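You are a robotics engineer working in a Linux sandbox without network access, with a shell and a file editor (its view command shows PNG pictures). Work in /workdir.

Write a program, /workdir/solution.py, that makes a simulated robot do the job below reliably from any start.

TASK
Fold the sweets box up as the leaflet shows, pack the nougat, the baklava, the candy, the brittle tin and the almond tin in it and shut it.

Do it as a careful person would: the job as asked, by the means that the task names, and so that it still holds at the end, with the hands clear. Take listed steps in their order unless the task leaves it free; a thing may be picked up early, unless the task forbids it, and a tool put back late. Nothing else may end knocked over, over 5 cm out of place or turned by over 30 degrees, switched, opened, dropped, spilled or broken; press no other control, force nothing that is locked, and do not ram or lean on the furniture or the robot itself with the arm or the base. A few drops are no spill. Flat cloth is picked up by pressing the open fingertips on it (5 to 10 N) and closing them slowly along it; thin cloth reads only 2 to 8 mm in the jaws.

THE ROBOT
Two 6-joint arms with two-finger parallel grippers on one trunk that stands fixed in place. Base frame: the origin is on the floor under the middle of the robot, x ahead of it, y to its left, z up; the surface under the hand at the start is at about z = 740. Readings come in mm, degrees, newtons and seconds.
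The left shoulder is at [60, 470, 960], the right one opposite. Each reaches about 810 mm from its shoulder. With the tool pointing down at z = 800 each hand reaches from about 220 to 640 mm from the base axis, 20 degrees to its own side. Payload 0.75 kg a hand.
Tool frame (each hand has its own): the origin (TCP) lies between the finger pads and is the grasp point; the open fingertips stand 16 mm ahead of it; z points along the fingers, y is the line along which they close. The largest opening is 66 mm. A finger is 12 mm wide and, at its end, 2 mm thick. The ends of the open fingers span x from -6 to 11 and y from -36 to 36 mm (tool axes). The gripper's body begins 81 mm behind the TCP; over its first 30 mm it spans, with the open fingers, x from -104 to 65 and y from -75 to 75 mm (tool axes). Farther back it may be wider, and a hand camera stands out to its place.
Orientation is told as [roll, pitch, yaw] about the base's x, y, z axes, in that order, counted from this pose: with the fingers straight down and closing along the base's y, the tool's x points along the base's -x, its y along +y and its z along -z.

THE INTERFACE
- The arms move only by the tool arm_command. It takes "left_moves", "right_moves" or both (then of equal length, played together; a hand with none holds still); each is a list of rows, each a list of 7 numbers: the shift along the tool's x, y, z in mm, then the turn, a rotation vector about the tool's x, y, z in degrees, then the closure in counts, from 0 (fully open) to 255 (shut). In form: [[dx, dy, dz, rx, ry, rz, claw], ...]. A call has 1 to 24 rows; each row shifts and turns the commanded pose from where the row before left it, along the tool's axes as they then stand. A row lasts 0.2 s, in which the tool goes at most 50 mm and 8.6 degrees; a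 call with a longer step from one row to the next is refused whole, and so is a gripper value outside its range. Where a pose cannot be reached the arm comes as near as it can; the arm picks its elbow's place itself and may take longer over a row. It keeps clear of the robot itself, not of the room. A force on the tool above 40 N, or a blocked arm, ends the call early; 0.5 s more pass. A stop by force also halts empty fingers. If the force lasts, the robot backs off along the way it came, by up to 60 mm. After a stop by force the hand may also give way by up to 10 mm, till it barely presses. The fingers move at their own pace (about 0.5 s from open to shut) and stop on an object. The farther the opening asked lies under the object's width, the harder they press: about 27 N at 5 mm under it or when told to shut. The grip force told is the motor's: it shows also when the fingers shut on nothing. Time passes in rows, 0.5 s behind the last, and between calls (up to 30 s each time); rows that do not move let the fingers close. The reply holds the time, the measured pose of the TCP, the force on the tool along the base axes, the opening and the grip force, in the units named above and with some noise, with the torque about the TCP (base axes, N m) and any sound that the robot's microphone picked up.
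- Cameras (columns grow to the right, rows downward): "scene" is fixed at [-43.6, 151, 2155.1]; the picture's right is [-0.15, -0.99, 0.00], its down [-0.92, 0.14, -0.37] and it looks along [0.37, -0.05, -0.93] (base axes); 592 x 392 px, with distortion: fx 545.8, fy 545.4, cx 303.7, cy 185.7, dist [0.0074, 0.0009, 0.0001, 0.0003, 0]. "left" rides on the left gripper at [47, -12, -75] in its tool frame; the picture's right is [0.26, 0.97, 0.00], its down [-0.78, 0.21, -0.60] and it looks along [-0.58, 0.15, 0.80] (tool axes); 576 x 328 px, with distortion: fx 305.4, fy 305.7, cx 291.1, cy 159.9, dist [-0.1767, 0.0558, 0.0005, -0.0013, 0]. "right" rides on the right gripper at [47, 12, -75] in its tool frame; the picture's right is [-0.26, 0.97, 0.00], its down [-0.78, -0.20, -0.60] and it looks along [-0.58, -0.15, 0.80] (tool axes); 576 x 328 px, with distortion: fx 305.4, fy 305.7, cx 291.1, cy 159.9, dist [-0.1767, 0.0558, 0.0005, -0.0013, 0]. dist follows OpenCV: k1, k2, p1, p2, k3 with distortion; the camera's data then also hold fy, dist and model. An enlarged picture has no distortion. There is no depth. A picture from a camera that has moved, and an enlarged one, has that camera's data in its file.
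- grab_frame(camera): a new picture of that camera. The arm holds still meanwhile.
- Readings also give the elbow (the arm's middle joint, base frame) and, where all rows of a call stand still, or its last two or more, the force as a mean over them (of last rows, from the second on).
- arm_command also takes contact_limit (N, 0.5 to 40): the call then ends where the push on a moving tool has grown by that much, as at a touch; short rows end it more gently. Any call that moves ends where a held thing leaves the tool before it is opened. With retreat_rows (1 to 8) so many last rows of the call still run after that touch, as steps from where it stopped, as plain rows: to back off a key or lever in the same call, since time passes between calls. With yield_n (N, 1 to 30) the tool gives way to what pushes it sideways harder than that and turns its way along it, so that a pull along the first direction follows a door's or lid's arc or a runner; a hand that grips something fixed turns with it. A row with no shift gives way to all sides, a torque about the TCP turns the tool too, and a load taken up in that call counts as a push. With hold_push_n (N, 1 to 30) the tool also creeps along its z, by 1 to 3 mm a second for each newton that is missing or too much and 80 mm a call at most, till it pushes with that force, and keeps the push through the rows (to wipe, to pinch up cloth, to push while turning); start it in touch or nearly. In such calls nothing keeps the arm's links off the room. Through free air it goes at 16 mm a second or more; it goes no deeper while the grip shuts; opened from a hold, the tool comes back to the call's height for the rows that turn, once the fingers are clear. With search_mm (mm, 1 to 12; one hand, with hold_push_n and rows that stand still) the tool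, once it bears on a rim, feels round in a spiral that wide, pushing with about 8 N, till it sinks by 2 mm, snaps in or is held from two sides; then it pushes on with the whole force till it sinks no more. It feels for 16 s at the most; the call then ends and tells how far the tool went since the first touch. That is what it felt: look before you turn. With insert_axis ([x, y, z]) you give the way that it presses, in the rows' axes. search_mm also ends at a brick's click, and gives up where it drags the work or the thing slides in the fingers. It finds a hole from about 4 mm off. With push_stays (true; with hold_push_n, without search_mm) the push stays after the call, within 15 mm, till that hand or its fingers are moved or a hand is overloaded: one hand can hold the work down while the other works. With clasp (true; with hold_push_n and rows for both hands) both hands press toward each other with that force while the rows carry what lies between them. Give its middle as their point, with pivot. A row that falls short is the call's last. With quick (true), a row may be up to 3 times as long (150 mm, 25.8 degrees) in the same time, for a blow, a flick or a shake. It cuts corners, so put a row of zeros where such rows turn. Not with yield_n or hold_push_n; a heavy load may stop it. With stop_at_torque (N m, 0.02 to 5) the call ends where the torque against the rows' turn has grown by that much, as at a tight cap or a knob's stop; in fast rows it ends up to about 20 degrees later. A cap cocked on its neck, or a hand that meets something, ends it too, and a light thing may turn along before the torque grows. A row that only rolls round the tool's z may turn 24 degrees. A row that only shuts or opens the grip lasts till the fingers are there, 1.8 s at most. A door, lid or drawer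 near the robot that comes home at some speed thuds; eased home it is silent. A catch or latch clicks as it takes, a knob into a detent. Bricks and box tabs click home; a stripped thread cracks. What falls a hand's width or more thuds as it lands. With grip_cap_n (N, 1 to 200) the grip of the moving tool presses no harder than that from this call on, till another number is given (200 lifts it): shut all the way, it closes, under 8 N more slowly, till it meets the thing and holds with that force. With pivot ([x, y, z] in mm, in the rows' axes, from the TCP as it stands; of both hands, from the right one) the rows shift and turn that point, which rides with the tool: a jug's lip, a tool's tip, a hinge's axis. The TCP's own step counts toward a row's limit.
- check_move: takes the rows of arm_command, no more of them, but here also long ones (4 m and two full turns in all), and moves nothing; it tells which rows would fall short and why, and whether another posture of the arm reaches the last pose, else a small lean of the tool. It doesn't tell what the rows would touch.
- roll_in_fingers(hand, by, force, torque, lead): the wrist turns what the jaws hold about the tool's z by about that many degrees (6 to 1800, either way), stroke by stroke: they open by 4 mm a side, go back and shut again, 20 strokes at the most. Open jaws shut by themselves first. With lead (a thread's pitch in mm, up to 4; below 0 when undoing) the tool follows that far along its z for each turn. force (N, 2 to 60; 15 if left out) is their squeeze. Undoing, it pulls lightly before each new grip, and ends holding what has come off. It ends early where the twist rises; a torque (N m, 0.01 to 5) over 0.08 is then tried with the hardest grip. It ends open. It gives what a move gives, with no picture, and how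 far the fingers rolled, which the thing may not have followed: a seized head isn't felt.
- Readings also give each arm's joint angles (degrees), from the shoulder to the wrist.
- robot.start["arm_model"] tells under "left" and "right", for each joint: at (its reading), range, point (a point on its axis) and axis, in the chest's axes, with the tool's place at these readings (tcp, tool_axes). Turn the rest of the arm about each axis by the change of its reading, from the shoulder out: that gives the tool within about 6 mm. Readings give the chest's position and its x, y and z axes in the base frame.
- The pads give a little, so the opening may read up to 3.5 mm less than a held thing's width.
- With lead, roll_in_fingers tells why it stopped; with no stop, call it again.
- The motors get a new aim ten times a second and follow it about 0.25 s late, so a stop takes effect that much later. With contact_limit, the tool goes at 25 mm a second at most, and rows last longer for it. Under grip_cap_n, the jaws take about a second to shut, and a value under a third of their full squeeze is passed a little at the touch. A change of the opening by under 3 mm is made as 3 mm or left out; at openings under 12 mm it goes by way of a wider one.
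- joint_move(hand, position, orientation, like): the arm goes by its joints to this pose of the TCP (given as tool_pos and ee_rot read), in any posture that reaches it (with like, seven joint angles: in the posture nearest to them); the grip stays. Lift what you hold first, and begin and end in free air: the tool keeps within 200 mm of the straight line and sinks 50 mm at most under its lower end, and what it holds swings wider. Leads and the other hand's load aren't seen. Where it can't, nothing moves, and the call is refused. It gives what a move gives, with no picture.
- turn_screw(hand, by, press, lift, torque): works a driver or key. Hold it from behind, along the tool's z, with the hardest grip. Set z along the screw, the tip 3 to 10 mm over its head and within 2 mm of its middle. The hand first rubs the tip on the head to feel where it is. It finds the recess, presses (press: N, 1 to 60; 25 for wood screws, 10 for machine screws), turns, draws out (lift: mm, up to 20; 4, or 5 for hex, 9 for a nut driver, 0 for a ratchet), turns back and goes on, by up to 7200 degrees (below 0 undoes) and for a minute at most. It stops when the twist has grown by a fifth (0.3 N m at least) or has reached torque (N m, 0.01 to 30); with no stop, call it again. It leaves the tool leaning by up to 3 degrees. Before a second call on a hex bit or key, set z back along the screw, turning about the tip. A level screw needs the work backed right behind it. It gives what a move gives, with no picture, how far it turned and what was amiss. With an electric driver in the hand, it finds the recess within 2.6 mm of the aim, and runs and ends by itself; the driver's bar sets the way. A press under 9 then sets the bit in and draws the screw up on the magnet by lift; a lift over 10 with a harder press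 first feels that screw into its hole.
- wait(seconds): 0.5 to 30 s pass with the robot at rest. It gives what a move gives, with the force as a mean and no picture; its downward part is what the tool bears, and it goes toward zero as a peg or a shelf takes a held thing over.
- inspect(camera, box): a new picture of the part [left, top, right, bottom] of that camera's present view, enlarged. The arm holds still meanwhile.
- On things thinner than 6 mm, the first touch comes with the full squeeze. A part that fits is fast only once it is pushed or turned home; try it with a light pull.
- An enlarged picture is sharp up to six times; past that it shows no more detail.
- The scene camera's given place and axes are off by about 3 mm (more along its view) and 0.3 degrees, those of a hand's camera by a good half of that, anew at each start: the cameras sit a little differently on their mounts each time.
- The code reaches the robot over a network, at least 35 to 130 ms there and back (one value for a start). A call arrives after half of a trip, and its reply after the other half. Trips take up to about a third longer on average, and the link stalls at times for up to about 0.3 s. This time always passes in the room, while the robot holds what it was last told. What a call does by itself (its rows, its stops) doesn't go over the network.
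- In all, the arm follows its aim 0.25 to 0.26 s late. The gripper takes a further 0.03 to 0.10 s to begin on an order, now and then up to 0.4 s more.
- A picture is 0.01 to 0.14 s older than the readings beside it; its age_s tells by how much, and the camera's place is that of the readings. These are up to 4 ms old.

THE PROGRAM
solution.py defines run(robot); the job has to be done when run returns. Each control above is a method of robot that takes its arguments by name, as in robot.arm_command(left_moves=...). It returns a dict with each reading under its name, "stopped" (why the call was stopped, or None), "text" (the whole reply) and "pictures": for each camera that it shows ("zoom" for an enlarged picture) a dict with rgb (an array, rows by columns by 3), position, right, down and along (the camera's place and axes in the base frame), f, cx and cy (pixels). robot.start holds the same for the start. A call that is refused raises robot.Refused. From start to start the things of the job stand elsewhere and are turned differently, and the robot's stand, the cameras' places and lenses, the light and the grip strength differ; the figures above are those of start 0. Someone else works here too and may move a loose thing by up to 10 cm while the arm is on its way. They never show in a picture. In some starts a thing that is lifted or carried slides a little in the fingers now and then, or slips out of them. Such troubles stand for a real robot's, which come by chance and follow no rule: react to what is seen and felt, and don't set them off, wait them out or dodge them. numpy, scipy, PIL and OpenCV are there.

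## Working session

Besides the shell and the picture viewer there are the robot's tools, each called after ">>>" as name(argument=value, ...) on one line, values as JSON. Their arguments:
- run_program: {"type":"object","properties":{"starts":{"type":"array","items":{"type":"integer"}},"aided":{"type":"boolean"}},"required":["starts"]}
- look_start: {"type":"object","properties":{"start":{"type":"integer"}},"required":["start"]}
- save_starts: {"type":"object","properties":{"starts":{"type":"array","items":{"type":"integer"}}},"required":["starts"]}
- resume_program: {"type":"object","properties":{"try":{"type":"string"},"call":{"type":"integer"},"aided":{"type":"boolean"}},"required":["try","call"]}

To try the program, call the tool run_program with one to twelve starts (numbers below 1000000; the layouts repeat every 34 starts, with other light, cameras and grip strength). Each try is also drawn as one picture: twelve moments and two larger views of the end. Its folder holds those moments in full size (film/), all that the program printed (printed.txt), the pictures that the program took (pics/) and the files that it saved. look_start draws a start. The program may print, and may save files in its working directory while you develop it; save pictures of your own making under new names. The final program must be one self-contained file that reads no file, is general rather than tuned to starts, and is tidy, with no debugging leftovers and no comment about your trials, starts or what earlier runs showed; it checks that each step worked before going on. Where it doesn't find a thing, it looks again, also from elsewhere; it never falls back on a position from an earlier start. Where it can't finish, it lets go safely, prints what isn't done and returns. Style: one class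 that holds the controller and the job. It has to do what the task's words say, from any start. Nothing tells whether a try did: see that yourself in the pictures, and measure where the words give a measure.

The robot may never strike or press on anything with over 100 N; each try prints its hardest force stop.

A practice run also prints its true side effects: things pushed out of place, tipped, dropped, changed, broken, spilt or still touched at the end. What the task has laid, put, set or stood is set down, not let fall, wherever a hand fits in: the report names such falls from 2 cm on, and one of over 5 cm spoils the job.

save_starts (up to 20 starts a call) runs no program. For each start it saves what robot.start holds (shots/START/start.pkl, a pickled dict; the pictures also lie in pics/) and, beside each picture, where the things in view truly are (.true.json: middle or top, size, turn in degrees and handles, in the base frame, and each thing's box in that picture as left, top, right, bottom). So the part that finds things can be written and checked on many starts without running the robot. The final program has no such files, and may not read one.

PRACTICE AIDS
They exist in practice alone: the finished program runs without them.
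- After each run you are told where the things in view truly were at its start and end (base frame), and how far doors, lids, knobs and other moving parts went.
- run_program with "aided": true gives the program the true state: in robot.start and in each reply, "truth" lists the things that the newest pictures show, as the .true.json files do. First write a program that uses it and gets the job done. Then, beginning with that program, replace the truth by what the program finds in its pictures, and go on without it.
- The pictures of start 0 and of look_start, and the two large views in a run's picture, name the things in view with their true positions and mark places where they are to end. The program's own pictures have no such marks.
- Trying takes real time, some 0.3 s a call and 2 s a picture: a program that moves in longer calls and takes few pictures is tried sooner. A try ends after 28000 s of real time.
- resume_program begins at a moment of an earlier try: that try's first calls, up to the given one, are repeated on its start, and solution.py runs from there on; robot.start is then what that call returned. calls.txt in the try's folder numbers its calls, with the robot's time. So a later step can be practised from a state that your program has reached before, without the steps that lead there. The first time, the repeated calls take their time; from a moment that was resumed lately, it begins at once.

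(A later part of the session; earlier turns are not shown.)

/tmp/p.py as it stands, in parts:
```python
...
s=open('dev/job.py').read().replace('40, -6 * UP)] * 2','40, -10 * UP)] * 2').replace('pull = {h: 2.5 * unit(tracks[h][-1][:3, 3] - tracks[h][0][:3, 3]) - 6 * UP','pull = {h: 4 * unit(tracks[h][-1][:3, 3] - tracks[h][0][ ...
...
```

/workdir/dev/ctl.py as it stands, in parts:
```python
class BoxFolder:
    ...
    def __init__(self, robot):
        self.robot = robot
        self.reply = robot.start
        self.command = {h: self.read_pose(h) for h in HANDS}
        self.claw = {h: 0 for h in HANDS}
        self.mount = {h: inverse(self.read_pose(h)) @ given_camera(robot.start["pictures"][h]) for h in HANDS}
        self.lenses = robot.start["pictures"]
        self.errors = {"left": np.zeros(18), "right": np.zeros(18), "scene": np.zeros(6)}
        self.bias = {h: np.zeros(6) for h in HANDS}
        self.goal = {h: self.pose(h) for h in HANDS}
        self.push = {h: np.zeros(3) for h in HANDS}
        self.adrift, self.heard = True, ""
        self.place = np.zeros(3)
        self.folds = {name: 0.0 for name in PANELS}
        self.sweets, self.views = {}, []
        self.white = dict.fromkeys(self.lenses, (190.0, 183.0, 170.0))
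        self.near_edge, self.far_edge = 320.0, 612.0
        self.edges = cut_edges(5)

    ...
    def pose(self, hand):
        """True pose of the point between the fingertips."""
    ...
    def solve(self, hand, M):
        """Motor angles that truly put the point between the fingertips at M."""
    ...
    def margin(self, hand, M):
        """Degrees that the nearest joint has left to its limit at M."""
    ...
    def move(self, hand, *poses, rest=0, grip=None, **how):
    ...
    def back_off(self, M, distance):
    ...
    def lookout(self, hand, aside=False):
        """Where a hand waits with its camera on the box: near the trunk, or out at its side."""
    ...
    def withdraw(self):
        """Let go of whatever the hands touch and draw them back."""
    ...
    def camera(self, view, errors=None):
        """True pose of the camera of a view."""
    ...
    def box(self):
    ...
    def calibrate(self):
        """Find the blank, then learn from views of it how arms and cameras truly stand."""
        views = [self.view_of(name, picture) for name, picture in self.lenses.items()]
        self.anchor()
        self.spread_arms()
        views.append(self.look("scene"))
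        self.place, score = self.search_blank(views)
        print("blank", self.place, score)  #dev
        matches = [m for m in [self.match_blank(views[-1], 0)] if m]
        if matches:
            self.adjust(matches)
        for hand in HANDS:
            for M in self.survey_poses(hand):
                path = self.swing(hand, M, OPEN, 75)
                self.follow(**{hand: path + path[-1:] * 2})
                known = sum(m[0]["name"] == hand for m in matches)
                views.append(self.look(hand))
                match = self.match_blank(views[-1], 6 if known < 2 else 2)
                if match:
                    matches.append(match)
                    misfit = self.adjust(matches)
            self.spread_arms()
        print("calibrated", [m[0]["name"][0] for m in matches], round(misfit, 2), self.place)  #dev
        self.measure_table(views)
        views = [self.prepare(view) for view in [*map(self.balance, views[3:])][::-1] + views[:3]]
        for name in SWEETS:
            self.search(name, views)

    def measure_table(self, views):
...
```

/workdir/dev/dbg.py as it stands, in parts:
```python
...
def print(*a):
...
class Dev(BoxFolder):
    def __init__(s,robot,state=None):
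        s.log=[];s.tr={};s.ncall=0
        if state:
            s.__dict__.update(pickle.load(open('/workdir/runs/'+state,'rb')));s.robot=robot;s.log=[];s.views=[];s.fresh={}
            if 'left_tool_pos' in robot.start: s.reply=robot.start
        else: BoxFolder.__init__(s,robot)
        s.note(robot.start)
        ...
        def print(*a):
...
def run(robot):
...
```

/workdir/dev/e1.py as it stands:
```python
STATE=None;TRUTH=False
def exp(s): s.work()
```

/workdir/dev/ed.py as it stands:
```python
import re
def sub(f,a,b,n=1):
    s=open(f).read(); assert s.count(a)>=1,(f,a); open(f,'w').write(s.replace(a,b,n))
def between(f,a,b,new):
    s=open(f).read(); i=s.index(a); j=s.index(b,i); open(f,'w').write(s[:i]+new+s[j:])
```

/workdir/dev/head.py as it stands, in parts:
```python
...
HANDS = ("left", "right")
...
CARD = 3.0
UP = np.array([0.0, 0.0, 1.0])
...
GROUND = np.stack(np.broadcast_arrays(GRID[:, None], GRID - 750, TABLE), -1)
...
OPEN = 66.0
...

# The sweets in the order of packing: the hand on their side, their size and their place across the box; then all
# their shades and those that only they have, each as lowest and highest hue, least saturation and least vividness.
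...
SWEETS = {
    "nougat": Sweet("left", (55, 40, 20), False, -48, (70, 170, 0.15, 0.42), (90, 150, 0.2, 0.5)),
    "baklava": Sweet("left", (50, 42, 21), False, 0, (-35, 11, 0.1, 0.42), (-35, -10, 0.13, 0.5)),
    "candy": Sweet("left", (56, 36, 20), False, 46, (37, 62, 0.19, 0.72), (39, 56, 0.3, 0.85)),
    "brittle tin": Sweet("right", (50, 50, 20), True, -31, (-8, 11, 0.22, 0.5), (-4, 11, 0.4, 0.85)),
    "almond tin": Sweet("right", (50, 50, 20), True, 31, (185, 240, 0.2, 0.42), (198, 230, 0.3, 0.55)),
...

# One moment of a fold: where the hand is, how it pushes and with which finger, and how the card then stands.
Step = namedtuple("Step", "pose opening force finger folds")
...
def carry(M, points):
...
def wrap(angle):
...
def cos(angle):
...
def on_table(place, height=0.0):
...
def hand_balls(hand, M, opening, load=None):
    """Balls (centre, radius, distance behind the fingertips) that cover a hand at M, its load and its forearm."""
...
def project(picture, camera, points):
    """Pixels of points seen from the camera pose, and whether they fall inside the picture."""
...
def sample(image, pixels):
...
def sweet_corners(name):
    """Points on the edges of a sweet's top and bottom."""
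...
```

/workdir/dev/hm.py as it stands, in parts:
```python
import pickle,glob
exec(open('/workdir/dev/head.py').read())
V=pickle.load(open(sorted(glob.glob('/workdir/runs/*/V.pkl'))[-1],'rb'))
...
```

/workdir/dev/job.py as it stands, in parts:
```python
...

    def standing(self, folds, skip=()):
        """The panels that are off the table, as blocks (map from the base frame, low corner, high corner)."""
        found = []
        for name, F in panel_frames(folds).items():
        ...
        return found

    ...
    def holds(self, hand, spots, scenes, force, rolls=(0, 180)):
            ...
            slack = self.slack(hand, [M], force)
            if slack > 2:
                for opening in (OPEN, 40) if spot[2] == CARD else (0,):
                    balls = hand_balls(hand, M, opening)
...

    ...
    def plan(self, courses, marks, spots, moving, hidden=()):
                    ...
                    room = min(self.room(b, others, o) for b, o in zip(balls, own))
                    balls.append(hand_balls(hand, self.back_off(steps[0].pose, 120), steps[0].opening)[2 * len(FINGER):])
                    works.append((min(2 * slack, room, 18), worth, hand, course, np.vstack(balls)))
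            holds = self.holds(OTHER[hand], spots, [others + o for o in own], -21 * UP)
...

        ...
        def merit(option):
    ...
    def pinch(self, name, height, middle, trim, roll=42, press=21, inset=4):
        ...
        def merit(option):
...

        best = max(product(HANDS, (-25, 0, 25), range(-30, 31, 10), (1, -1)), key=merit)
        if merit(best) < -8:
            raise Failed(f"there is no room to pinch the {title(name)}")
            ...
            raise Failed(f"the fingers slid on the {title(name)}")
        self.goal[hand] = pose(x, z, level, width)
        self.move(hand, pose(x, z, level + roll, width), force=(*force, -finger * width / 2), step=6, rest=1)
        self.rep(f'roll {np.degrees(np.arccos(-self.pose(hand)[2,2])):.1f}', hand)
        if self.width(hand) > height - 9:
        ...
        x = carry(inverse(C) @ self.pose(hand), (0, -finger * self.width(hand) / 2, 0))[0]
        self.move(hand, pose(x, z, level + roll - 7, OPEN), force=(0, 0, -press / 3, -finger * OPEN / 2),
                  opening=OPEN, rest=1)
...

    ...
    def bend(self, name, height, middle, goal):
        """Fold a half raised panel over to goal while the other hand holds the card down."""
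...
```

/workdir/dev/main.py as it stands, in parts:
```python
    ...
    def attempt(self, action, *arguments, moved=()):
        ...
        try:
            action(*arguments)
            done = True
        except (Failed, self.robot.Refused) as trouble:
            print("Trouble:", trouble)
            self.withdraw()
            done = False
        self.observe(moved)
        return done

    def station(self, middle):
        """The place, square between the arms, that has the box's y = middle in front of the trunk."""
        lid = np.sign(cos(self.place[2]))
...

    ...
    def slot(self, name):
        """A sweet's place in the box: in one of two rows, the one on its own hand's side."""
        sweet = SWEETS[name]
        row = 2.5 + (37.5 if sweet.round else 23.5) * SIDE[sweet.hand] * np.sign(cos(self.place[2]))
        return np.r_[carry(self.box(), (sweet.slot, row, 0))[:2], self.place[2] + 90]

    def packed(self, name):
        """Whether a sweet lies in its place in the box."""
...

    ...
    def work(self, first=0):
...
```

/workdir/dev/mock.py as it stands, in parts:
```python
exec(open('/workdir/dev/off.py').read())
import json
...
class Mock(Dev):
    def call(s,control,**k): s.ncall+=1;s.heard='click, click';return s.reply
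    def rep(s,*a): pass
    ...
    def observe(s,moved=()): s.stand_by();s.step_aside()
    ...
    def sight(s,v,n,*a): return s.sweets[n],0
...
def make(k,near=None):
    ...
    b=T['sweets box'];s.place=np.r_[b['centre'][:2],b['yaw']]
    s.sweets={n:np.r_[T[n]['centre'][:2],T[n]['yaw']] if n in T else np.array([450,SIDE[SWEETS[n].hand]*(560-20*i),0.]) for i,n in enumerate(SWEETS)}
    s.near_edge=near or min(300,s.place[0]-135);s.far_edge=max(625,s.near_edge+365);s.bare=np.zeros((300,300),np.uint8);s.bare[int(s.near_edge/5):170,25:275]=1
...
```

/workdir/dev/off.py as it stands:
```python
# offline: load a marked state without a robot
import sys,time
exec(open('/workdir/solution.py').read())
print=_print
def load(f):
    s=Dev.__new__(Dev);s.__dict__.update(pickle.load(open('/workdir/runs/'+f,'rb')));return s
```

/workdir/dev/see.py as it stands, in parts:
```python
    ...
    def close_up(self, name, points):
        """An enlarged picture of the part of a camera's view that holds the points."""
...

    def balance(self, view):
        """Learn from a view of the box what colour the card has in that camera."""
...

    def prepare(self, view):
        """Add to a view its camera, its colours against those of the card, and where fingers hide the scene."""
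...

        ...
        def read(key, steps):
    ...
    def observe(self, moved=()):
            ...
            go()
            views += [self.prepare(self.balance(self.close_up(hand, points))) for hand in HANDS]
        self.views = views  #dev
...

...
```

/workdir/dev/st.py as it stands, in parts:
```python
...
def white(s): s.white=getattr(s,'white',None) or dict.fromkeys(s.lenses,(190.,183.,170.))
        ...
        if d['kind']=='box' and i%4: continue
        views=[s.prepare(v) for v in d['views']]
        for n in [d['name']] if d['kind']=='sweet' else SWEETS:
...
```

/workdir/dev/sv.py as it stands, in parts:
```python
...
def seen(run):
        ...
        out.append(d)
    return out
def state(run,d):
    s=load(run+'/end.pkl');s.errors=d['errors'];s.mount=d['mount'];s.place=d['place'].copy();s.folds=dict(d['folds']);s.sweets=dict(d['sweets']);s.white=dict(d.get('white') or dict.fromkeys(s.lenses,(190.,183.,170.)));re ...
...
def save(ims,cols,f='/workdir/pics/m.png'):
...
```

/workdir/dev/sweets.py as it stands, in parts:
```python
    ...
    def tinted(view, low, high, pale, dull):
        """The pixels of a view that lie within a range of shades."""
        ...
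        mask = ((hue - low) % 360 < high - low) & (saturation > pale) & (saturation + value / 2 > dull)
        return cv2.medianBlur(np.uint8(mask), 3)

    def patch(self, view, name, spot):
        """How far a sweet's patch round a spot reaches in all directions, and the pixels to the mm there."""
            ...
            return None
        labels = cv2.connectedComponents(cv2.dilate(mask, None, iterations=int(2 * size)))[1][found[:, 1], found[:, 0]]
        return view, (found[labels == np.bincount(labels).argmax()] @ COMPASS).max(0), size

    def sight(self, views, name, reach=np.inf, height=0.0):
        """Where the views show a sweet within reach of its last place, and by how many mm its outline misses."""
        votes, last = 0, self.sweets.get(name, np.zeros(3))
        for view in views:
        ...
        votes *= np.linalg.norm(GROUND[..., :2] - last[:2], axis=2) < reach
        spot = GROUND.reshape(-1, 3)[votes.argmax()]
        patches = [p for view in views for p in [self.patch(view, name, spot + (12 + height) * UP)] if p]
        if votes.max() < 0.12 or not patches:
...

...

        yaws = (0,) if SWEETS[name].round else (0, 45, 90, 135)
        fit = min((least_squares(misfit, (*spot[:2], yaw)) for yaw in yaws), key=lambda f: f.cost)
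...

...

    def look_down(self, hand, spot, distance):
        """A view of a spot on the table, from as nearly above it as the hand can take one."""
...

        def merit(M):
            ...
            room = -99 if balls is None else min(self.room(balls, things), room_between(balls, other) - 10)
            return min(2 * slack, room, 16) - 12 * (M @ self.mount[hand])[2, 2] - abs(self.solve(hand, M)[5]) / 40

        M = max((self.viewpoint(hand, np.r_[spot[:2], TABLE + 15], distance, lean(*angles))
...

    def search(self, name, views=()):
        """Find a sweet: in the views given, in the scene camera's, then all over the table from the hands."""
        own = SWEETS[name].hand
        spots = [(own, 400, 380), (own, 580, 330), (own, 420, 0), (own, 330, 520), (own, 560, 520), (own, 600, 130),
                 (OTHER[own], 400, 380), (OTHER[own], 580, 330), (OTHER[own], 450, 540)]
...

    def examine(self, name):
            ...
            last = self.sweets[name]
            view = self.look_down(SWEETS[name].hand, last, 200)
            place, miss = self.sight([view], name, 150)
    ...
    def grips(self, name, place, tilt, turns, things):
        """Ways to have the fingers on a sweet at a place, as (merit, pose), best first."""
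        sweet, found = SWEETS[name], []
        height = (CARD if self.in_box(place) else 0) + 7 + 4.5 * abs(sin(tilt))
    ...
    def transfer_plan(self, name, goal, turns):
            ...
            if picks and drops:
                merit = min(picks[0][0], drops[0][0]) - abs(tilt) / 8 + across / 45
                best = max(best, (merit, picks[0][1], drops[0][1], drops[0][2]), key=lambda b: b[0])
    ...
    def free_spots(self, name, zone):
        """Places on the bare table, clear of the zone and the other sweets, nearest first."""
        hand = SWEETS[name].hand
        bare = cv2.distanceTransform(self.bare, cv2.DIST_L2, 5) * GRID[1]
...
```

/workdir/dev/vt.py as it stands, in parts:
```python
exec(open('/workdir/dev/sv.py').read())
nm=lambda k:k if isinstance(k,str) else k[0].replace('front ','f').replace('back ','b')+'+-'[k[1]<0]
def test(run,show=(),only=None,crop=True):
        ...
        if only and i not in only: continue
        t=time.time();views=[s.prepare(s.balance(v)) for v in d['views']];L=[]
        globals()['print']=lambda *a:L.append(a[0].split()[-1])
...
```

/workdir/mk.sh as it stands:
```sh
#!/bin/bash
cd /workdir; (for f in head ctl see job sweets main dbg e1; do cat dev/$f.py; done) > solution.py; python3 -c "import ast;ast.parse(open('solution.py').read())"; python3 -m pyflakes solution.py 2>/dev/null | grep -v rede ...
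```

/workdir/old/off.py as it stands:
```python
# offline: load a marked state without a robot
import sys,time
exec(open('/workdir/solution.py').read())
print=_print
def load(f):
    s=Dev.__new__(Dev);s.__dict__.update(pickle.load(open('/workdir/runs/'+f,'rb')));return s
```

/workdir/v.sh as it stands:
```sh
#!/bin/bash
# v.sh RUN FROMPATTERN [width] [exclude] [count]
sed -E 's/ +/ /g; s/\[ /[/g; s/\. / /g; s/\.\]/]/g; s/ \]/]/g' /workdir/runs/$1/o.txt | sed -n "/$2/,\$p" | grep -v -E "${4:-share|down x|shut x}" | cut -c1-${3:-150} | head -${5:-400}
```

```bash
cd /workdir; cat > /tmp/e.py <<'E'
exec(open('dev/ed.py').read())
sub('dev/see.py','self.prepare(self.balance(self.close_up(hand, points)))','self.prepare(self.close_up(hand, points))')
between('dev/see.py','    def balance(self','    def prepare','''    def balance(self, views):
        """Learn from views of the flat blank what colour the card has in each camera."""
        face = carry(self.box(), [(x, y, CARD) for x in range(-60, 61, 20) for y in range(-180, 321, 20)])
        for name in self.white:
            colours = np.vstack([view["rgb"][tuple(np.int32(pixels[seen]).T[::-1])] for view in views
                                 if view["name"] == name for pixels, seen in [project(view, self.camera(view), face)]])
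            colours = colours[(colours[:, 2] > 0.7 * colours[:, 0]) & (colours[:, 0] > 100)]
            if len(colours) > 20:
                self.white[name] = np.percentile(colours, 60, axis=0)

''')
sub('dev/ctl.py','''        views = [self.prepare(view) for view in [*map(self.balance, views[3:])][::-1] + views[:3]]
        for name in SWEETS:
            self.search(name, views)
''','''        self.balance(views)
        views = [self.prepare(view) for view in views]
        for name in reversed(SWEETS):
            self.search(name, views)
''')
sub('dev/vt.py','s.prepare(s.balance(v)) for','s.prepare(v) for')
sub('dev/sv.py',"    return out\n","    W=[d['white'] for d in out if d['kind']=='box' and 'white' in d]\n    for d in out:\n        if W and run<'055': d['white']=W[0]\n    return out\n")
E
python3 /tmp/e.py; ./mk.sh;  cat > /tmp/a.py <<'E'
exec(open('/workdir/dev/sv.py').read())
np.set_printoptions(precision=2)
for run in('054_start0','054_start7','054_start14','054_start18'):
    last=None
    for d in seen(run):
        if d['kind']=='sweet' and d['name'] in d['true']:
            n=d['name'];t=d['true'][n]
            if (n,t['centre'])==last: continue
            last=(n,t['centre']);s=state(run,d);v=s.prepare(d['views'][0]);c=sweet_corners(n);c=c[c[:,2]>1]*(.85,.85,1)
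            px,_=project(v,v['camera'],carry(on_table((*t['centre'][:2],t['yaw']),t['centre'][2]-750),c));m=np.zeros(v['rgb'].shape[:2],np.uint8);cv2.fillConvexPoly(m,np.int32(cv2.convexHull(np.float32(px))),1)
            a=v['hsv'][m>0];a[:,0]=wrap(a[:,0]);print(run[4:],d['call'],n,*np.percentile(a,(15,50,85),axis=0).T)
E
python3 /tmp/a.py
```

```text
start0 33 baklava [-29.45 -25.18 -16.89] [0.13 0.14 0.21] [0.99 1.12 1.14]
start0 49 baklava [-18.02  -7.96  -3.53] [0.2  0.39 0.46] [0.52 0.67 0.99]
start0 788 nougat [121.41 126.45 135.52] [0.14 0.23 0.27] [0.93 0.98 1.06]
start0 801 nougat [116.29 118.4  121.41] [0.17 0.36 0.42] [0.79 0.89 0.98]
start0 808 nougat [114.23 116.64 119.3 ] [0.19 0.36 0.45] [0.67 0.79 0.91]
start0 820 baklava [-33.06 -28.28 -18.44] [0.11 0.13 0.19] [1.09 1.21 1.23]
start0 833 baklava [-21.73 -18.64 -13.02] [0.18 0.21 0.3 ] [0.85 1.07 1.11]
start0 840 baklava [-23.46 -18.19 -14.04] [0.16 0.21 0.27] [0.96 1.1  1.16]
start0 852 candy [37.26 38.86 40.1 ] [0.26 0.28 0.42] [0.93 1.08 1.1 ]
start7 33 candy [38.39 40.03 41.48] [0.27 0.32 0.43] [0.98 1.11 1.13]
start7 61 candy [42.28 44.97 46.21] [0.48 0.94 0.99] [0.59 0.75 1.01]
start7 815 nougat [123.38 128.06 135.04] [0.15 0.26 0.31] [0.89 0.95 1.04]
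start7 832 nougat [124.66 126.39 129.88] [0.21 0.35 0.39] [0.69 0.73 0.78]
start7 839 nougat [118.89 121.89 124.22] [0.21 0.42 0.47] [0.53 0.62 0.73]
start7 851 baklava [-31.51 -28.01 -20.64] [0.13 0.14 0.22] [0.93 1.07 1.08]
start14 33 brittle tin [ 5.66  8.81 12.75] [0.46 0.83 0.92] [0.82 0.86 0.95]
start14 44 brittle tin [ 5.09  8.17 11.45] [0.38 0.72 0.92] [0.85 0.93 0.99]
start18 37 nougat [127.11 129.03 142.16] [0.16 0.28 0.29] [0.86 0.87 0.96]
start18 52 nougat [108.5  113.75 117.47] [0.27 0.5  0.54] [0.41 0.48 0.73]
start18 859 nougat [125.93 126.89 139.64] [0.17 0.29 0.31] [0.88 0.89 0.99]
start18 872 nougat [117.65 119.23 121.81] [0.23 0.46 0.49] [0.57 0.64 0.72]
start18 879 nougat [118.51 119.79 127.37] [0.2  0.38 0.43] [0.69 0.75 0.88]
```

```bash
cd /workdir; cat > /tmp/e.py <<'E'
exec(open('dev/ed.py').read())
between('dev/head.py','# The sweets in the order','# One moment','''# The sweets in the order of packing: their size, their place in the box (across it, and toward the left hand); then
# all their shades and those that only they have, each as lowest and highest hue, least saturation and least vividness.
Sweet = namedtuple("Sweet", "size round slot shades mark")
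SWEETS = {
    "nougat": Sweet((55, 40, 20), False, (-48, 23.5), (70, 170, 0.13, 0.42), (90, 155, 0.18, 0.5)),
    "baklava": Sweet((50, 42, 21), False, (0, 23.5), (-60, 11, 0.08, 0.42), (-55, -5, 0.11, 0.55)),
    "candy": Sweet((56, 36, 20), False, (46, 23.5), (34, 62, 0.19, 0.73), (36, 56, 0.23, 0.8)),
    "brittle tin": Sweet((50, 50, 20), True, (-31, -37.5), (-8, 12, 0.22, 0.5), (-2, 11, 0.4, 0.87)),
    "almond tin": Sweet((50, 50, 20), True, (31, -37.5), (185, 240, 0.2, 0.42), (198, 230, 0.28, 0.55)),
}

''')
sub('dev/sweets.py','''        return cv2.medianBlur(np.uint8(mask), 3)''','''        return cv2.medianBlur(np.uint8(mask & (saturation * value > 0.085)), 3)''')
between('dev/sweets.py','        votes, last = 0','        spot = GROUND','''        votes, sweet = 0, SWEETS[name]
        for view in views:
            pixels, seen = project(view, view["camera"], GROUND + (14 + height) * UP)
            tint = self.tinted(view, *sweet.mark) + 0.4 * (reach < np.inf) * self.tinted(view, *sweet.shades)
            votes = votes + sample(tint, pixels) * seen
        votes = cv2.blur(votes, (7, 7)) - 2.5 * cv2.blur(votes, (25, 25))
        votes *= (cv2.blur(np.float32(self.bare), (25, 25)) > 0.35) & (GROUND[..., 0] < 800)
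        for other, place in self.sweets.items():
            away = np.linalg.norm(GROUND[..., :2] - place[:2], axis=2)
            votes *= away < reach if other == name else away > 30 * (sweet.shades[0] < 0 > SWEETS[other].shades[0])
''')
sub('dev/sweets.py','yaws = (0,) if SWEETS[name].round','yaws = (0,) if sweet.round')
sub('dev/sweets.py','''        own = SWEETS[name].hand
''','''        own = self.hand_for(name)
''')
sub('dev/sweets.py','self.look_down(SWEETS[name].hand, last, 200)','self.look_down(self.hand_for(name), last, 200)')
s=open('dev/sweets.py').read()
s=s.replace('hand = SWEETS[name].hand','hand = self.hand_for(name)').replace('sweet, found = SWEETS[name], []','sweet, hand, found = SWEETS[name], self.hand_for(name), []').replace('sweet.hand','hand')
s=s.replace('''    def look_down(''','''    def hand_for(self, name):
        """The hand on whose side a sweet lies; between the arms, the one on whose side it belongs."""
        y = self.sweets[name][1] if name in self.sweets else 0
        return "left" if y + 150 * np.sign(SWEETS[name].slot[1]) > 0 else "right"

    def look_down(''')
s=s.replace('''            return min(2 * slack, room, 16) - 12 * (M @ self.mount[hand])[2, 2] - abs(self.solve(hand, M)[5]) / 40
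''','''            steep = -(M @ self.mount[hand])[2, 2]
            return min(2 * slack, room, 16) + 12 * steep - abs(self.solve(hand, M)[5]) / 40 + self.whim()
''')
s=s.replace("- abs(tilt) / 8 + across / 45","- abs(tilt) / 8 + across / 45 + self.whim()")
open('dev/sweets.py','w').write(s)
between('dev/main.py','        sweet = SWEETS[name]\n        row','    def packed','''        across, left = SWEETS[name].slot
        at = carry(self.box(), (across, 2.5 + left * np.sign(cos(self.place[2])), 0))
        return np.r_[at[:2], self.place[2] + 90]

''')
between('dev/main.py','''        try:
            action(''','    def station','''        try:
            action(*arguments)
            self.troubles = 0
        except (Failed, self.robot.Refused) as trouble:
            print("Trouble:", trouble)
            self.troubles += 1
            self.withdraw()
        self.observe(moved)
        return not self.troubles

''')
sub('dev/ctl.py','''        self.adrift, self.heard = True, ""
''','''        self.adrift, self.heard = True, ""
        self.troubles, self.random = 0, np.random.default_rng(0)
''')
sub('dev/job.py','''    def standing(self''','''    def whim(self):
        """A random share of a choice's worth, so that what has failed is tried in another way."""
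        return self.random.normal(0, min(3, self.troubles))

    def standing(self''')
sub('dev/job.py','''                if slack > 2:
                    balls = [hand_balls(hand, step.pose, step.opening) for step in steps]''','''                above = self.back_off(steps[0].pose, 120)
                if slack > 2 and self.margin(hand, above) > 2:
                    balls = [hand_balls(hand, step.pose, step.opening) for step in steps]''')
sub('dev/job.py','''hand_balls(hand, self.back_off(steps[0].pose, 120), steps[0].opening)''','''hand_balls(hand, above, steps[0].opening)''')
sub('dev/job.py','''works.append((min(2 * slack, room, 18), worth, hand''','''works.append((min(2 * slack, room, 18), worth + self.whim(), hand''')
sub('dev/job.py','''            if slack > 2:
                for opening in''','''            if slack > 2 and self.margin(hand, self.back_off(M, 65)) > 2:
                for opening in''')
sub('dev/job.py','''        best = max(product(HANDS, (-25, 0, 25), range(-30, 31, 10), (1, -1)), key=merit)
''','''        best = max(product(HANDS, (-25, 0, 25), range(-30, 31, 10), (1, -1)), key=lambda o: merit(o) + self.whim())
''')
sub('dev/job.py','''        self.goal[hand] = pose(x, z, level, width)
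''','''        self.goal[hand] = pose(x, z, level, width)
        force += UP * np.clip(np.linalg.norm(self.reply[hand + "_contact_force"]) - 26, 0, 5)
''')
sub('dev/job.py','''        self.move(hand, pose(x, z, level + roll - 7, OPEN), force''','''        self.move(hand, force=(0, 0, -press / 3, -finger * width / 2), rest=1)
        self.move(hand, pose(x, z, level + roll - 7, OPEN), force''')
sub('dev/dbg.py',"s.views=[];s.fresh={}","s.views=[];s.fresh={};s.troubles=0;s.random=np.random.default_rng(0)")
sub('dev/off.py',"return s","s.troubles=0;s.random=np.random.default_rng(0);return s")
sub('dev/mock.py',"SIDE[SWEETS[n].hand]","np.sign(SWEETS[n].slot[1])")
E
python3 /tmp/e.py; ./mk.sh; cat > /tmp/a.py <<'E'
exec(open('/workdir/dev/sv.py').read())
for run in('054_start0','054_start7','054_start14','054_start18'):
    last=None
    for d in seen(run):
        if d['kind']=='sweet' and d['name'] in d['true']:
            n=d['name'];t=d['true'][n]
            if (n,t['centre'])==last and d['call']>40: continue
            last=(n,t['centre']);s=state(run,d);v=s.prepare(d['views'][0]);p,m=s.sight([v],n,100,d['height'])
            print(run[4:],d['call'],n,d['height'] or '',p is not None and np.r_[p[:2]-t['centre'][:2],(p[2]-t['yaw']+90)%180-90],round(m,1),t['centre'][2]-750)
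s=load('054_start14/end.pkl');s.goal={h:s.lookout(h,True) for h in HANDS};s.engage=lambda *a:1/0
try: s.bend(('wing',-1),42,228,141)
except ZeroDivisionError: pass
E
python3 /tmp/a.py
```

```text
start0 33 baklava  [-1.7  3.1  0.3] 0.5 0.0
start0 36 baklava  [-1.6  2.9  1.4] 0.7 0.0
start0 49 baklava 26.0 [ -7.8   2.1 -89.5] 5.1 29.0
start0 788 nougat  [-1.9  2.4  0.1] 0.8 0.0
start0 801 nougat 29.0 [-0.8  0.2 -0. ] 1.4 28.0
start0 808 nougat  [0.2 2.1 0.9] 1.0 3.0
start0 820 baklava  [-1.5  2.6 -0.1] 0.5 0.0
start0 833 baklava 29.0 [ 0.3 -2.2 -6. ] 4.8 32.0
start0 840 baklava  [-0.3  2.8 -0. ] 0.7 3.0
start0 852 candy  [-1.7  3.6 -0.6] 0.7 0.0
start7 33 candy  [1.3 1.2 0.2] 0.5 0.0
start7 36 candy  [2.1 1.4 0.8] 1.1 0.0
start7 61 candy 26.0 [-2.7  1.8 -5.9] 3.1 25.0
start7 815 nougat  [ 2.5  0.1 -0.3] 0.5 0.0
start7 832 nougat 29.0 [ 0.4  0.7 -0.6] 1.3 25.0
start7 839 nougat  [1.7 0.5 0.1] 1.0 3.0
start7 851 baklava  [ 1.7  0.4 -0.2] 0.4 0.0
start14 33 brittle tin  [ -2.4  -1.2 -58.8] 0.4 0.0
start14 36 brittle tin  [ -1.4  -1.4 -48.3] 0.6 0.0
start14 44 brittle tin 26.0 [-3.2  2.2 27.1] 3.5 26.0
start18 37 nougat  [ 1.5 -0.2 -0.1] 0.7 0.0
start18 40 nougat  [ 0.6 -0.3 -0.4] 1.0 0.0
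start18 52 nougat 26.0 [ 1.2 -0.4  0.4] 1.0 26.0
start18 859 nougat  [ 1.6 -2.1 -0.2] 0.7 0.0
start18 872 nougat 29.0 [-1.6  0.8  0.3] 1.1 28.0
start18 879 nougat  [0.7 0.7 0.2] 0.8 3.0
plan left wing 8.6 [18.   5.5] right [-0.4  0.3 -0.9] [ 8.6 -8.6] [  5.3 186.7   5.6] [ 0.  -0.6 -0.8] 40
```

```bash
cd /workdir; cat > /tmp/a.py <<'E'
exec(open('/workdir/dev/sv.py').read())
ims=[]
for run,calls in (('054_start0',(49,833)),('054_start7',(61,)),('054_start14',(44,))):
    for d in seen(run):
        if d['kind']=='sweet' and d['call'] in calls:
            s=state(run,d);v=s.prepare(d['views'][0]);im=v['rgb'].copy();n=d['name']
            e=s.tinted(v,*SWEETS[n].shades);im[(e>0)&(cv2.erode(e,None)==0)]=(0,0,255);ims.append(im[:230,140:440])
            y,x=np.mgrid[90:160:12,140:220:12];print(n,v['hsv'][120,150:230:12].round(2).tolist())
save(ims,4)
E
python3 /tmp/a.py | sed -E 's/([0-9]\.[0-9]{2})[0-9]+/\1/g'
```

```text
baklava [[27.38, 0.37, 0.18], [29.34, 0.40, 0.18], [25.04, 0.38, 0.18], [0.76, 0.30, 0.27], [0.73, 0.25, 0.28], [1.82, 0.31, 0.30], [3.30, 0.43, 0.18]]
baklava [[10.22, 0.40, 0.21], [6.61, 0.38, 0.23], [1.04, 0.37, 0.27], [355.73, 0.40, 0.31], [358.10, 0.44, 0.23], [347.73, 0.47, 0.37], [343.54, 0.25, 0.99]]
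candy [[31.71, 0.31, 0.23], [23.54, 0.31, 0.18], [37.45, 0.57, 0.23], [36.93, 0.51, 0.28], [37.5, 0.55, 0.28], [41.97, 0.56, 0.31], [38.91, 0.56, 0.33]]
brittle tin [[24.89, 0.49, 0.62], [24.14, 0.47, 0.64], [24.78, 0.49, 0.67], [24.95, 0.46, 0.67], [23.97, 0.44, 0.66], [10.52, 0.98, 0.87], [11.18, 0.98, 0.88]]
```

View /workdir/pics/m.png

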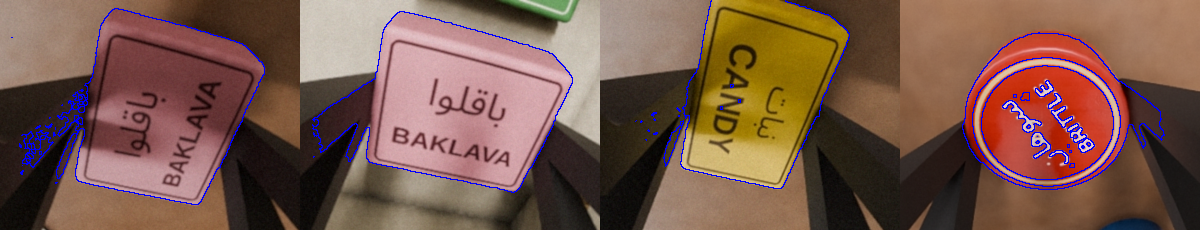

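```bash
cd /workdir; cat > /tmp/e.py <<'E'
exec(open('dev/ed.py').read())
sub('dev/head.py','(-8, 12, 0.22, 0.5), (-2, 11, 0.4, 0.87)','(-8, 14, 0.22, 0.5), (-2, 13, 0.4, 0.87)')
between('dev/sweets.py','    def patch(','        labels = cv2','''    def patch(self, view, name, spot, held):
        """How far a sweet's patch round a spot reaches in all directions, and the pixels to the mm there."""
        size = view["f"] / ((spot - view["camera"][:3, 3]) @ view["camera"][:3, 2])
        mask, light = self.tinted(view, *SWEETS[name].shades), view["hsv"][..., 2]
        if held and mask.any():
            mask &= light > 0.55 * np.percentile(light[mask > 0], 60)
        found = np.argwhere(mask)[:, ::-1]
        found = found[np.linalg.norm(found - project(view, view["camera"], spot)[0], axis=1) < 58 * size]
        if size < 0 or len(found) < 400 * size ** 2:
            return None
''')
sub('dev/sweets.py','spot + (12 + height) * UP)]','spot + (12 + height) * UP, height > 0)]')
open('dev/e1.py','w').write('''STATE='054_start0/back.pkl';TRUTH=False
def first_white(s):
    f=open('/workdir/runs/'+STATE.split('/')[0]+'/seen.pkl','rb')
    while True:
        d=pickle.load(f)
        if d['kind']=='box': s.white=d['white'];return
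def exp(s): first_white(s);s.work(5)
''')
E
python3 /tmp/e.py; ./mk.sh; cat > /tmp/a.py <<'E'
exec(open('/workdir/dev/sv.py').read())
for run in('054_start0','054_start7','054_start14','054_start18'):
    for d in seen(run):
        if d['kind']=='sweet' and d['name'] in d['true'] and d['height']:
            n=d['name'];t=d['true'][n];s=state(run,d);v=s.prepare(d['views'][0]);p,m=s.sight([v],n,100,d['height'])
            print(run[4:],d['call'],n,d['height'] or '',p is not None and np.r_[p[:2]-t['centre'][:2],(p[2]-t['yaw']+90)%180-90],round(m,1),t['centre'][2]-750)
E
python3 /tmp/a.py; grep -n "^77[0-2]" runs/054_start0/calls.txt | cut -c1-100
```

```text
start0 49 baklava 26.0 [-2.3  1.8 -2. ] 1.3 29.0
start0 801 nougat 29.0 [0.8 2.9 0.7] 1.0 28.0
start0 833 baklava 29.0 [0.5 3.8 0.9] 0.2 32.0
start7 61 candy 26.0 [ 0.7  0.5 -2.3] 1.1 25.0
start7 832 nougat 29.0 [ 0.8  0.9 -0.2] 1.4 25.0
start14 44 brittle tin 26.0 [ -2.1  -2.2 -19.5] 0.4 26.0
start18 52 nougat 26.0 [ 1.2 -0.4  0.4] 1.0 26.0
start18 872 nougat 29.0 [-1.6  0.8  0.3] 1.2 28.0
770:770 1335.2 s inspect
771:771 1335.2 s inspect
772:772 1349.0 s arm_command
```

>>> resume_program(try="054_start0", call=771, aided=true)

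```text
start 0: the program ran to its end; ended at 1991 s after 378 calls; force stops 1, the hardest at 40 N; side effects: none; picture: runs/055_start0/film.png
truly, at the start (base frame, mm): sweets box middle [482.0, -75.0, 741.0], turned 25.0 degrees; nougat middle [338.0, 371.0, 750.0], turned -142.0 degrees; sweets box inside top [481.0, -74.0, 743.0], turned 25.0 degrees; baklava middle [515.0, 290.0, 750.0], turned 128.0 degrees; candy middle [539.0, 509.0, 750.0], turned 62.0 degrees; brittle tin middle [419.0, -350.0, 750.0], turned 176.0 degrees; almond tin middle [504.0, -422.0, 750.0], turned 51.0 degrees; sweets box lid middle [391.0, 118.0, 741.0], turned to 0.0 degrees (shut 90.0, open 0.0); sweets box left lid wing middle [300.0, 78.0, 741.0], turned to 0.0 degrees (shut 90.0, open 0.0); sweets box lid flap middle [348.0, 207.0, 741.0], turned to 0.0 degrees (shut 90.0, open 0.0); sweets box right lid wing middle [479.0, 163.0, 741.0], turned to 0.0 degrees (shut 90.0, open 0.0); sweets box back wall middle [435.0, 24.0, 741.0], turned to -0.0 degrees (shut 90.0, open 0.0); sweets box left back ear middle [337.0, -24.0, 741.0], turned to 0.0 degrees (shut 90.0, open 0.0); sweets box left side middle [383.0, -122.0, 741.0], turned to 0.0 degrees (shut 90.0, open 0.0); sweets box right back ear middle [534.0, 70.0, 741.0], turned to 0.0 degrees (shut 90.0, open 0.0); sweets box left front ear middle [431.0, -221.0, 741.0], turned to -0.0 degrees (shut 90.0, open 0.0)
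truly, at the end (base frame, mm): sweets box middle [394.0, -14.0, 741.0], turned 1.0 degrees; nougat middle [342.0, 14.0, 753.0], turned -89.0 degrees; sweets box inside top [394.0, -12.0, 743.0], turned 1.0 degrees; baklava middle [389.0, 14.0, 753.0], turned 91.0 degrees; candy middle [440.0, 10.0, 753.0], turned 91.0 degrees; brittle tin middle [362.0, -50.0, 753.0], turned -144.0 degrees; almond tin middle [424.0, -49.0, 753.0], turned 116.0 degrees; sweets box wall top middle [396.0, -95.0, 792.0], turned to 82.0 degrees (shut 90.0, open 0.0); sweets box front wall middle [396.0, -98.0, 767.0], turned to 89.5 degrees (shut 90.0, open 0.0); sweets box inner wall middle [396.0, -91.0, 768.0], turned to 97.1 degrees (shut 90.0, open 0.0); sweets box lid flap middle [396.0, -86.0, 768.0], turned to 86.1 degrees (shut 90.0, open 0.0); sweets box lid middle [394.0, -7.0, 790.0], turned to 93.6 degrees (shut 90.0, open 0.0); sweets box right side middle [478.0, -12.0, 767.0], turned to 89.6 degrees (shut 90.0, open 0.0); sweets box right lid wing middle [474.0, -8.0, 770.0], turned to 90.0 degrees (shut 90.0, open 0.0); sweets box right back ear middle [449.0, 68.0, 767.0], turned to 89.4 degrees (shut 90.0, open 0.0); sweets box back wall middle [393.0, 71.0, 767.0], turned to 87.5 degrees (shut 90.0, open 0.0)
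truly, parts that move: sweets box lid turns from 90 (shut) to 0 (open) degrees: 0 at the start, -1.9 to 93.6 on the way, 93.6 at the end; sweets box left lid wing turns from 90 (shut) to 0 (open) degrees: 0 at the start, 0 to 149.3 on the way, 88.5 at the end; sweets box lid flap turns from 90 (shut) to 0 (open) degrees: 0 at the start, 0 to 138.9 on the way, 86.1 at the end; sweets box right lid wing turns from 90 (shut) to 0 (open) degrees: 0 at the start, 0 to 152.4 on the way, 90 at the end; sweets box back wall turns from 90 (shut) to 0 (open) degrees: -0 at the start, -0.5 to 90.5 on the way, 87.5 at the end; sweets box left back ear turns from 90 (shut) to 0 (open) degrees: 0 at the start, -14.2 to 143.9 on the way, 89.4 at the end; sweets box left side turns from 90 (shut) to 0 (open) degrees: 0 at the start, 0 to 141.4 on the way, 89.6 at the end; sweets box right back ear turns from 90 (shut) to 0 (open) degrees: 0 at the start, -11.1 to 144 on the way, 89.4 at the end
```

```bash
cd /workdir; ./v.sh 055_start0 'MARK packed' 200 zzz 60; grep -c . runs/055_start0/o.txt; grep -B1 Trouble runs/055_start0/o.txt | cut -c1-160 | head -12
```

```text
MARK packed call 1116 t 1916.2 real 1781
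MARK step6 call 1116 t 1916.2 real 1782
plan back 13.2 [18 0] left [0 -0.7 -0.7] [13.2 -3] [0.1 -76.8 56.7] [0 0.7 -0.7] 0
1128 ajar tip [-1.3 7.5 110.9] e [-1.3 -0.8 1.5] F [-3.6 3 2.5] w 0.0 | 393 -11 741 1.0 rim=82.1 lid=53.2 front=89.5 inner=97.0 flap=82.2 wing-=88.5 wing+=90.1 back=90.5 side-=88.8
1129 horn tip [1.2 -66 56.4] e [1.2 0.8 2.6] F [-3.1 -2.2 0.4] w 0.0 | 393 -11 741 1.0 rim=82.0 lid=53.7 inner=97.1 front=89.5 flap=82.2 wing-=88.5 wing+=90.1 back=90.5 side-=88.8
1130 horn 148.0 tip [-1.2 3.6 105.8] e [-1.2 -0.9 1.6] F [-2.8 3.1 2.7] w 0.0 | 393 -11 741 1.0 rim=82.0 lid=57.3 inner=97.1 front=89.5 flap=82.2 wing-=88.5 wing+=90.1 side-=88.8 back=90.5
1131 horn 152.0 tip [-0.1 0.6 104.1] e [-0.1 -0.6 5.2] F [-2.6 5 7.2] w 0.0 | 394 -12 741 1.0 rim=82.0 lid=58.7 inner=97.1 front=89.5 flap=95.7 wing-=88.5 wing+=90.1 side-=88.8 back=90.5
1132 horn 158.0 tip [-0.3 -3.9 92.3] e [-0.3 -0.8 2] F [-2.4 4.2 4.5] w 0.0 | 394 -12 741 1.0 rim=82.0 lid=66.7 flap=119.5 inner=97.1 front=89.5 wing-=88.5 wing+=90.1 side-=88.8 back=90.5
1133 horn 163.0 tip [-0.4 -6.3 82.9] e [-0.4 -0.3 0] F [-2.3 2.9 5.6] w 0.0 | 394 -12 741 1.0 rim=82.0 flap=123.6 lid=73.1 inner=97.1 front=89.5 wing-=88.5 wing+=90.1 back=90.3 side-=88.8
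1134 horn 167.0 tip [-0.5 -7.6 75.1] e [-0.5 0.4 -1.7] F [-2.7 4.6 4.7] w 0.0 | 394 -12 741 1.0 rim=82.0 flap=125.8 lid=79.1 inner=97.1 front=89.5 wing-=88.5 wing+=90.1 back=89.3 side-=88.8
1135 horn 171.0 tip [0.3 -9.8 72.7] e [0.3 -0.3 2.2] F [-4.3 6.8 8.8] w 0.0 | 394 -13 741 1.0 rim=82.0 flap=132.3 lid=79.4 inner=97.1 front=89.5 wing-=88.5 wing+=90.1 side-=88.8 back=90.5
1136 off tip [-0.1 -9 66.6] e [-0.1 0.4 -3.9] F [-2 2.9 1.8] w 0.0 | 394 -14 741 1.0 lid=86.9 rim=82.0 flap=90.9 wing-=88.5 wing+=90.1 inner=97.1 side-=88.8 back=87.1 side+=88.8
1138 down tip [-1.3 -10.2 53.5] e [-1.3 1 -2.6] F [0.8 -0.1 6.1] w 0.0 | 394 -14 741 1.0 lid=93.5 rim=82.0 wing-=88.5 flap=86.5 inner=97.1 side-=89.6 wing+=90.0 back=88.9 front=89.5
 share 0.58
1149 SEE [393.3 -10.4 1.3] err [-1.2 3.5 0.2] back=88(88) side-=93(90) bear-=86(89) wing-=84(88)
MARK step7 call 1149 t 1991.1 real 1869
The box is folded, packed and shut.
MARK end call 1149 t 1991.1 real 1869
120
found candy scene [535.5 511.4  65.1] 1.5
Trouble: the candy cannot be made out
--
899 SWEET candy  None inf true [539.0, 509.0, 750.0, 62.0, 0]
Trouble: the candy is not where it was
--
found candy scene [535.9 511.5  64.6] 1.3
Trouble: the candy cannot be made out
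```

View /workdir/runs/055_start0/film.png

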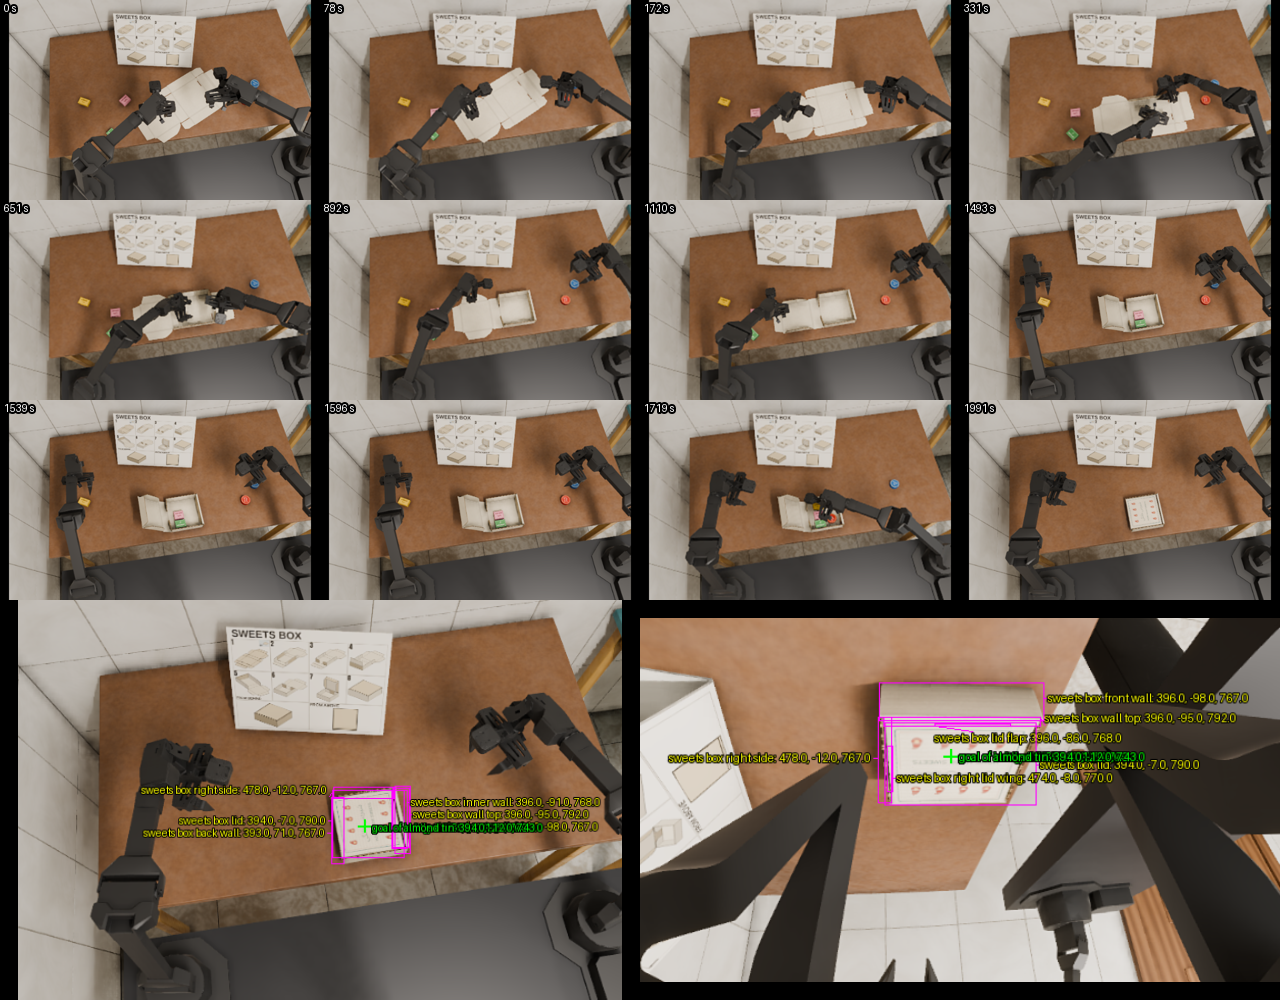

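```bash
cd /workdir; grep SWEET runs/055_start0/o.txt | sed -E 's/ +/ /g; s/\.0,/,/g' | sed -n '9,50p' | cut -c1-100 | awk '!/None/ || n++<2'; cat > /tmp/a.py <<'E'
exec(open('/workdir/dev/sv.py').read())
ims=[];np.set_printoptions(precision=2)
S=[d for d in seen('055_start0') if d['kind']=='sweet' and d['name']=='candy']
for d in [S[0],S[6],*[d for d in S if d['call']==899]]:
            s=state('055_start0',d);v=s.prepare(d['views'][0]);im=v['rgb'].copy();n=d['name']
            e=s.tinted(v,*SWEETS[n].shades);im[(e>0)&(cv2.erode(e,None)==0)]=(0,0,255);ims.append(im[:230,140:440]);t=d['true'][n]
            c=sweet_corners(n);c=c[c[:,2]>1]*(.85,.85,1)
            px,_=project(v,v['camera'],carry(on_table((*t['centre'][:2],t['yaw']),t['centre'][2]-750),c));m=np.zeros(v['rgb'].shape[:2],np.uint8);cv2.fillConvexPoly(m,np.int32(cv2.convexHull(np.float32(px))),1)
            a=v['hsv'][m>0];print(d['call'],s.white['left'],*np.percentile(a,(15,50,85),axis=0).T,np.median(v['hsv'][20:60,250:330].reshape(-1,3),0))
save(ims,4)
E
python3 /tmp/a.py
```

```text
856 SWEET candy None inf true [539, 509, 750, 62, 0]
860 SWEET candy None inf true [539, 509, 750, 62, 0]
896 SWEET candy [536.6 512.7 61.5] 1.2 true [539, 509, 750, 62, 0]
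954 SWEET candy [536.6 512. 62.1] 1.7 true [539, 509, 750, 62, 0]
957 SWEET candy [537.5 512.2 62.5] 1.2 true [539, 509, 750, 62, 0]
970 SWEET candy 29.0 [433.1 20.6 91.1] 1.3 true [433, 17, 775, 91, 0]
978 SWEET candy [438.4 17.5 91.9] 0.8 true [438, 14, 753, 91, 0]
990 SWEET brittle tin [ 420.3 -347.4 -23.1] 0.6 true [419, -350, 750, 176, 0]
993 SWEET brittle tin [ 420.2 -347.2 -8.4] 0.3 true [419, -350, 750, 176, 0]
1005 SWEET brittle tin 29.0 [362.7 -31. 6.3] 9.5 true [361, -44, 779, -144, 0]
1012 SWEET brittle tin [360.6 -42.8 11.3] 0.5 true [360, -46, 753, -143, 0]
1024 SWEET almond tin [ 505.5 -419.6 -3.2] 0.2 true [504, -422, 750, 51, 0]
1027 SWEET almond tin [ 505.8 -419.5 2.2] 0.3 true [504, -422, 750, 51, 0]
1039 SWEET almond tin 29.0 [423.1 -41.1 -23.4] 1.0 true [423, -45, 779, 116, 0]
1047 SWEET almond tin [422.8 -41.8 1.2] 0.6 true [423, -45, 753, 116, 0]
1059 SWEET nougat [340.6 19.3 91.7] 0.8 true [340, 17, 753, -88, 0]
1071 SWEET baklava [386.9 20.3 90.8] 0.7 true [388, 18, 753, 91, 0]
1083 SWEET candy [438.2 16.2 89.3] 1.2 true [438, 14, 753, 91, 0]
1095 SWEET brittle tin [360.8 -42.6 21.1] 0.5 true [360, -46, 753, -143, 0]
1107 SWEET almond tin [423.3 -41.9 11.2] 0.6 true [423, -45, 753, 116, 0]
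856 [193. 187. 178.] [32.4  35.2  38.79] [0.06 0.08 0.2 ] [1.08 1.19 1.21] [19.78  0.2   1.02]
892 [193. 187. 178.] [32.63 35.39 39.06] [0.06 0.08 0.21] [1.09 1.2  1.22] [19.45  0.19  1.03]
899 [193. 187. 178.] [32.72 35.8  39.75] [0.06 0.08 0.29] [1.01 1.18 1.19] [35.38  0.07  1.19]
```

View /workdir/pics/m.png

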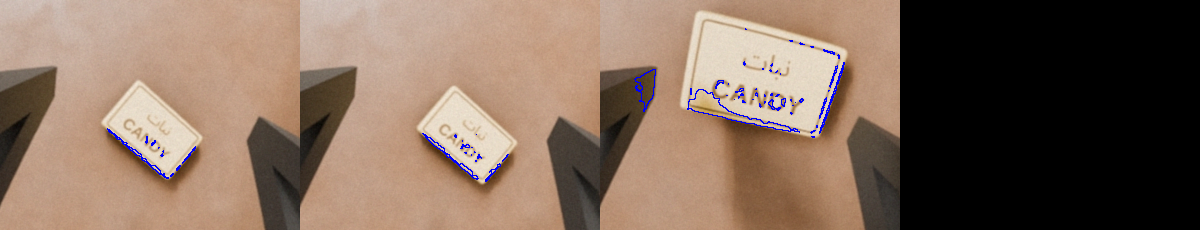

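```bash
cd /workdir; cat > /tmp/a.py <<'E'
exec(open('/workdir/dev/sv.py').read())
ims=[];np.set_printoptions(precision=2)
for run,calls in(('054_start0',(852,820)),('055_start0',(856,820,824,954))):
  for d in seen(run):
    if d['kind']=='sweet' and d['call'] in calls:
        v=d['views'][0];ims.append(cv2.resize(v['rgb'],None,fx=.6,fy=.6));print(run,d['call'],v['position'],v['along'],v['rgb'].mean((0,1)),v['rgb'][-30:,20:60].mean((0,1)))
save(ims,3)
E
python3 /tmp/a.py
```

```text
054_start0 820 [438.3 325.7 952.3] [ 0.16  0.04 -0.99] [135.46 104.36  82.12] [26.6  24.34 21.13]
054_start0 852 [538.  486.8 953.6] [ 0.11  0.1  -0.99] [117.38  91.76  71.83] [23.1  21.47 19.27]
055_start0 824 [437.4 326.  952.8] [ 0.15  0.04 -0.99] [167.3  137.19 116.36] [43.13 39.84 35.76]
055_start0 856 [538.7 487.2 951.9] [ 0.1   0.11 -0.99] [155.36 131.16 113.19] [44.56 42.05 38.52]
055_start0 954 [478.4 513.  940.7] [ 0.38 -0.08 -0.92] [159.41 132.55 112.49] [35.36 32.32 28.63]
```

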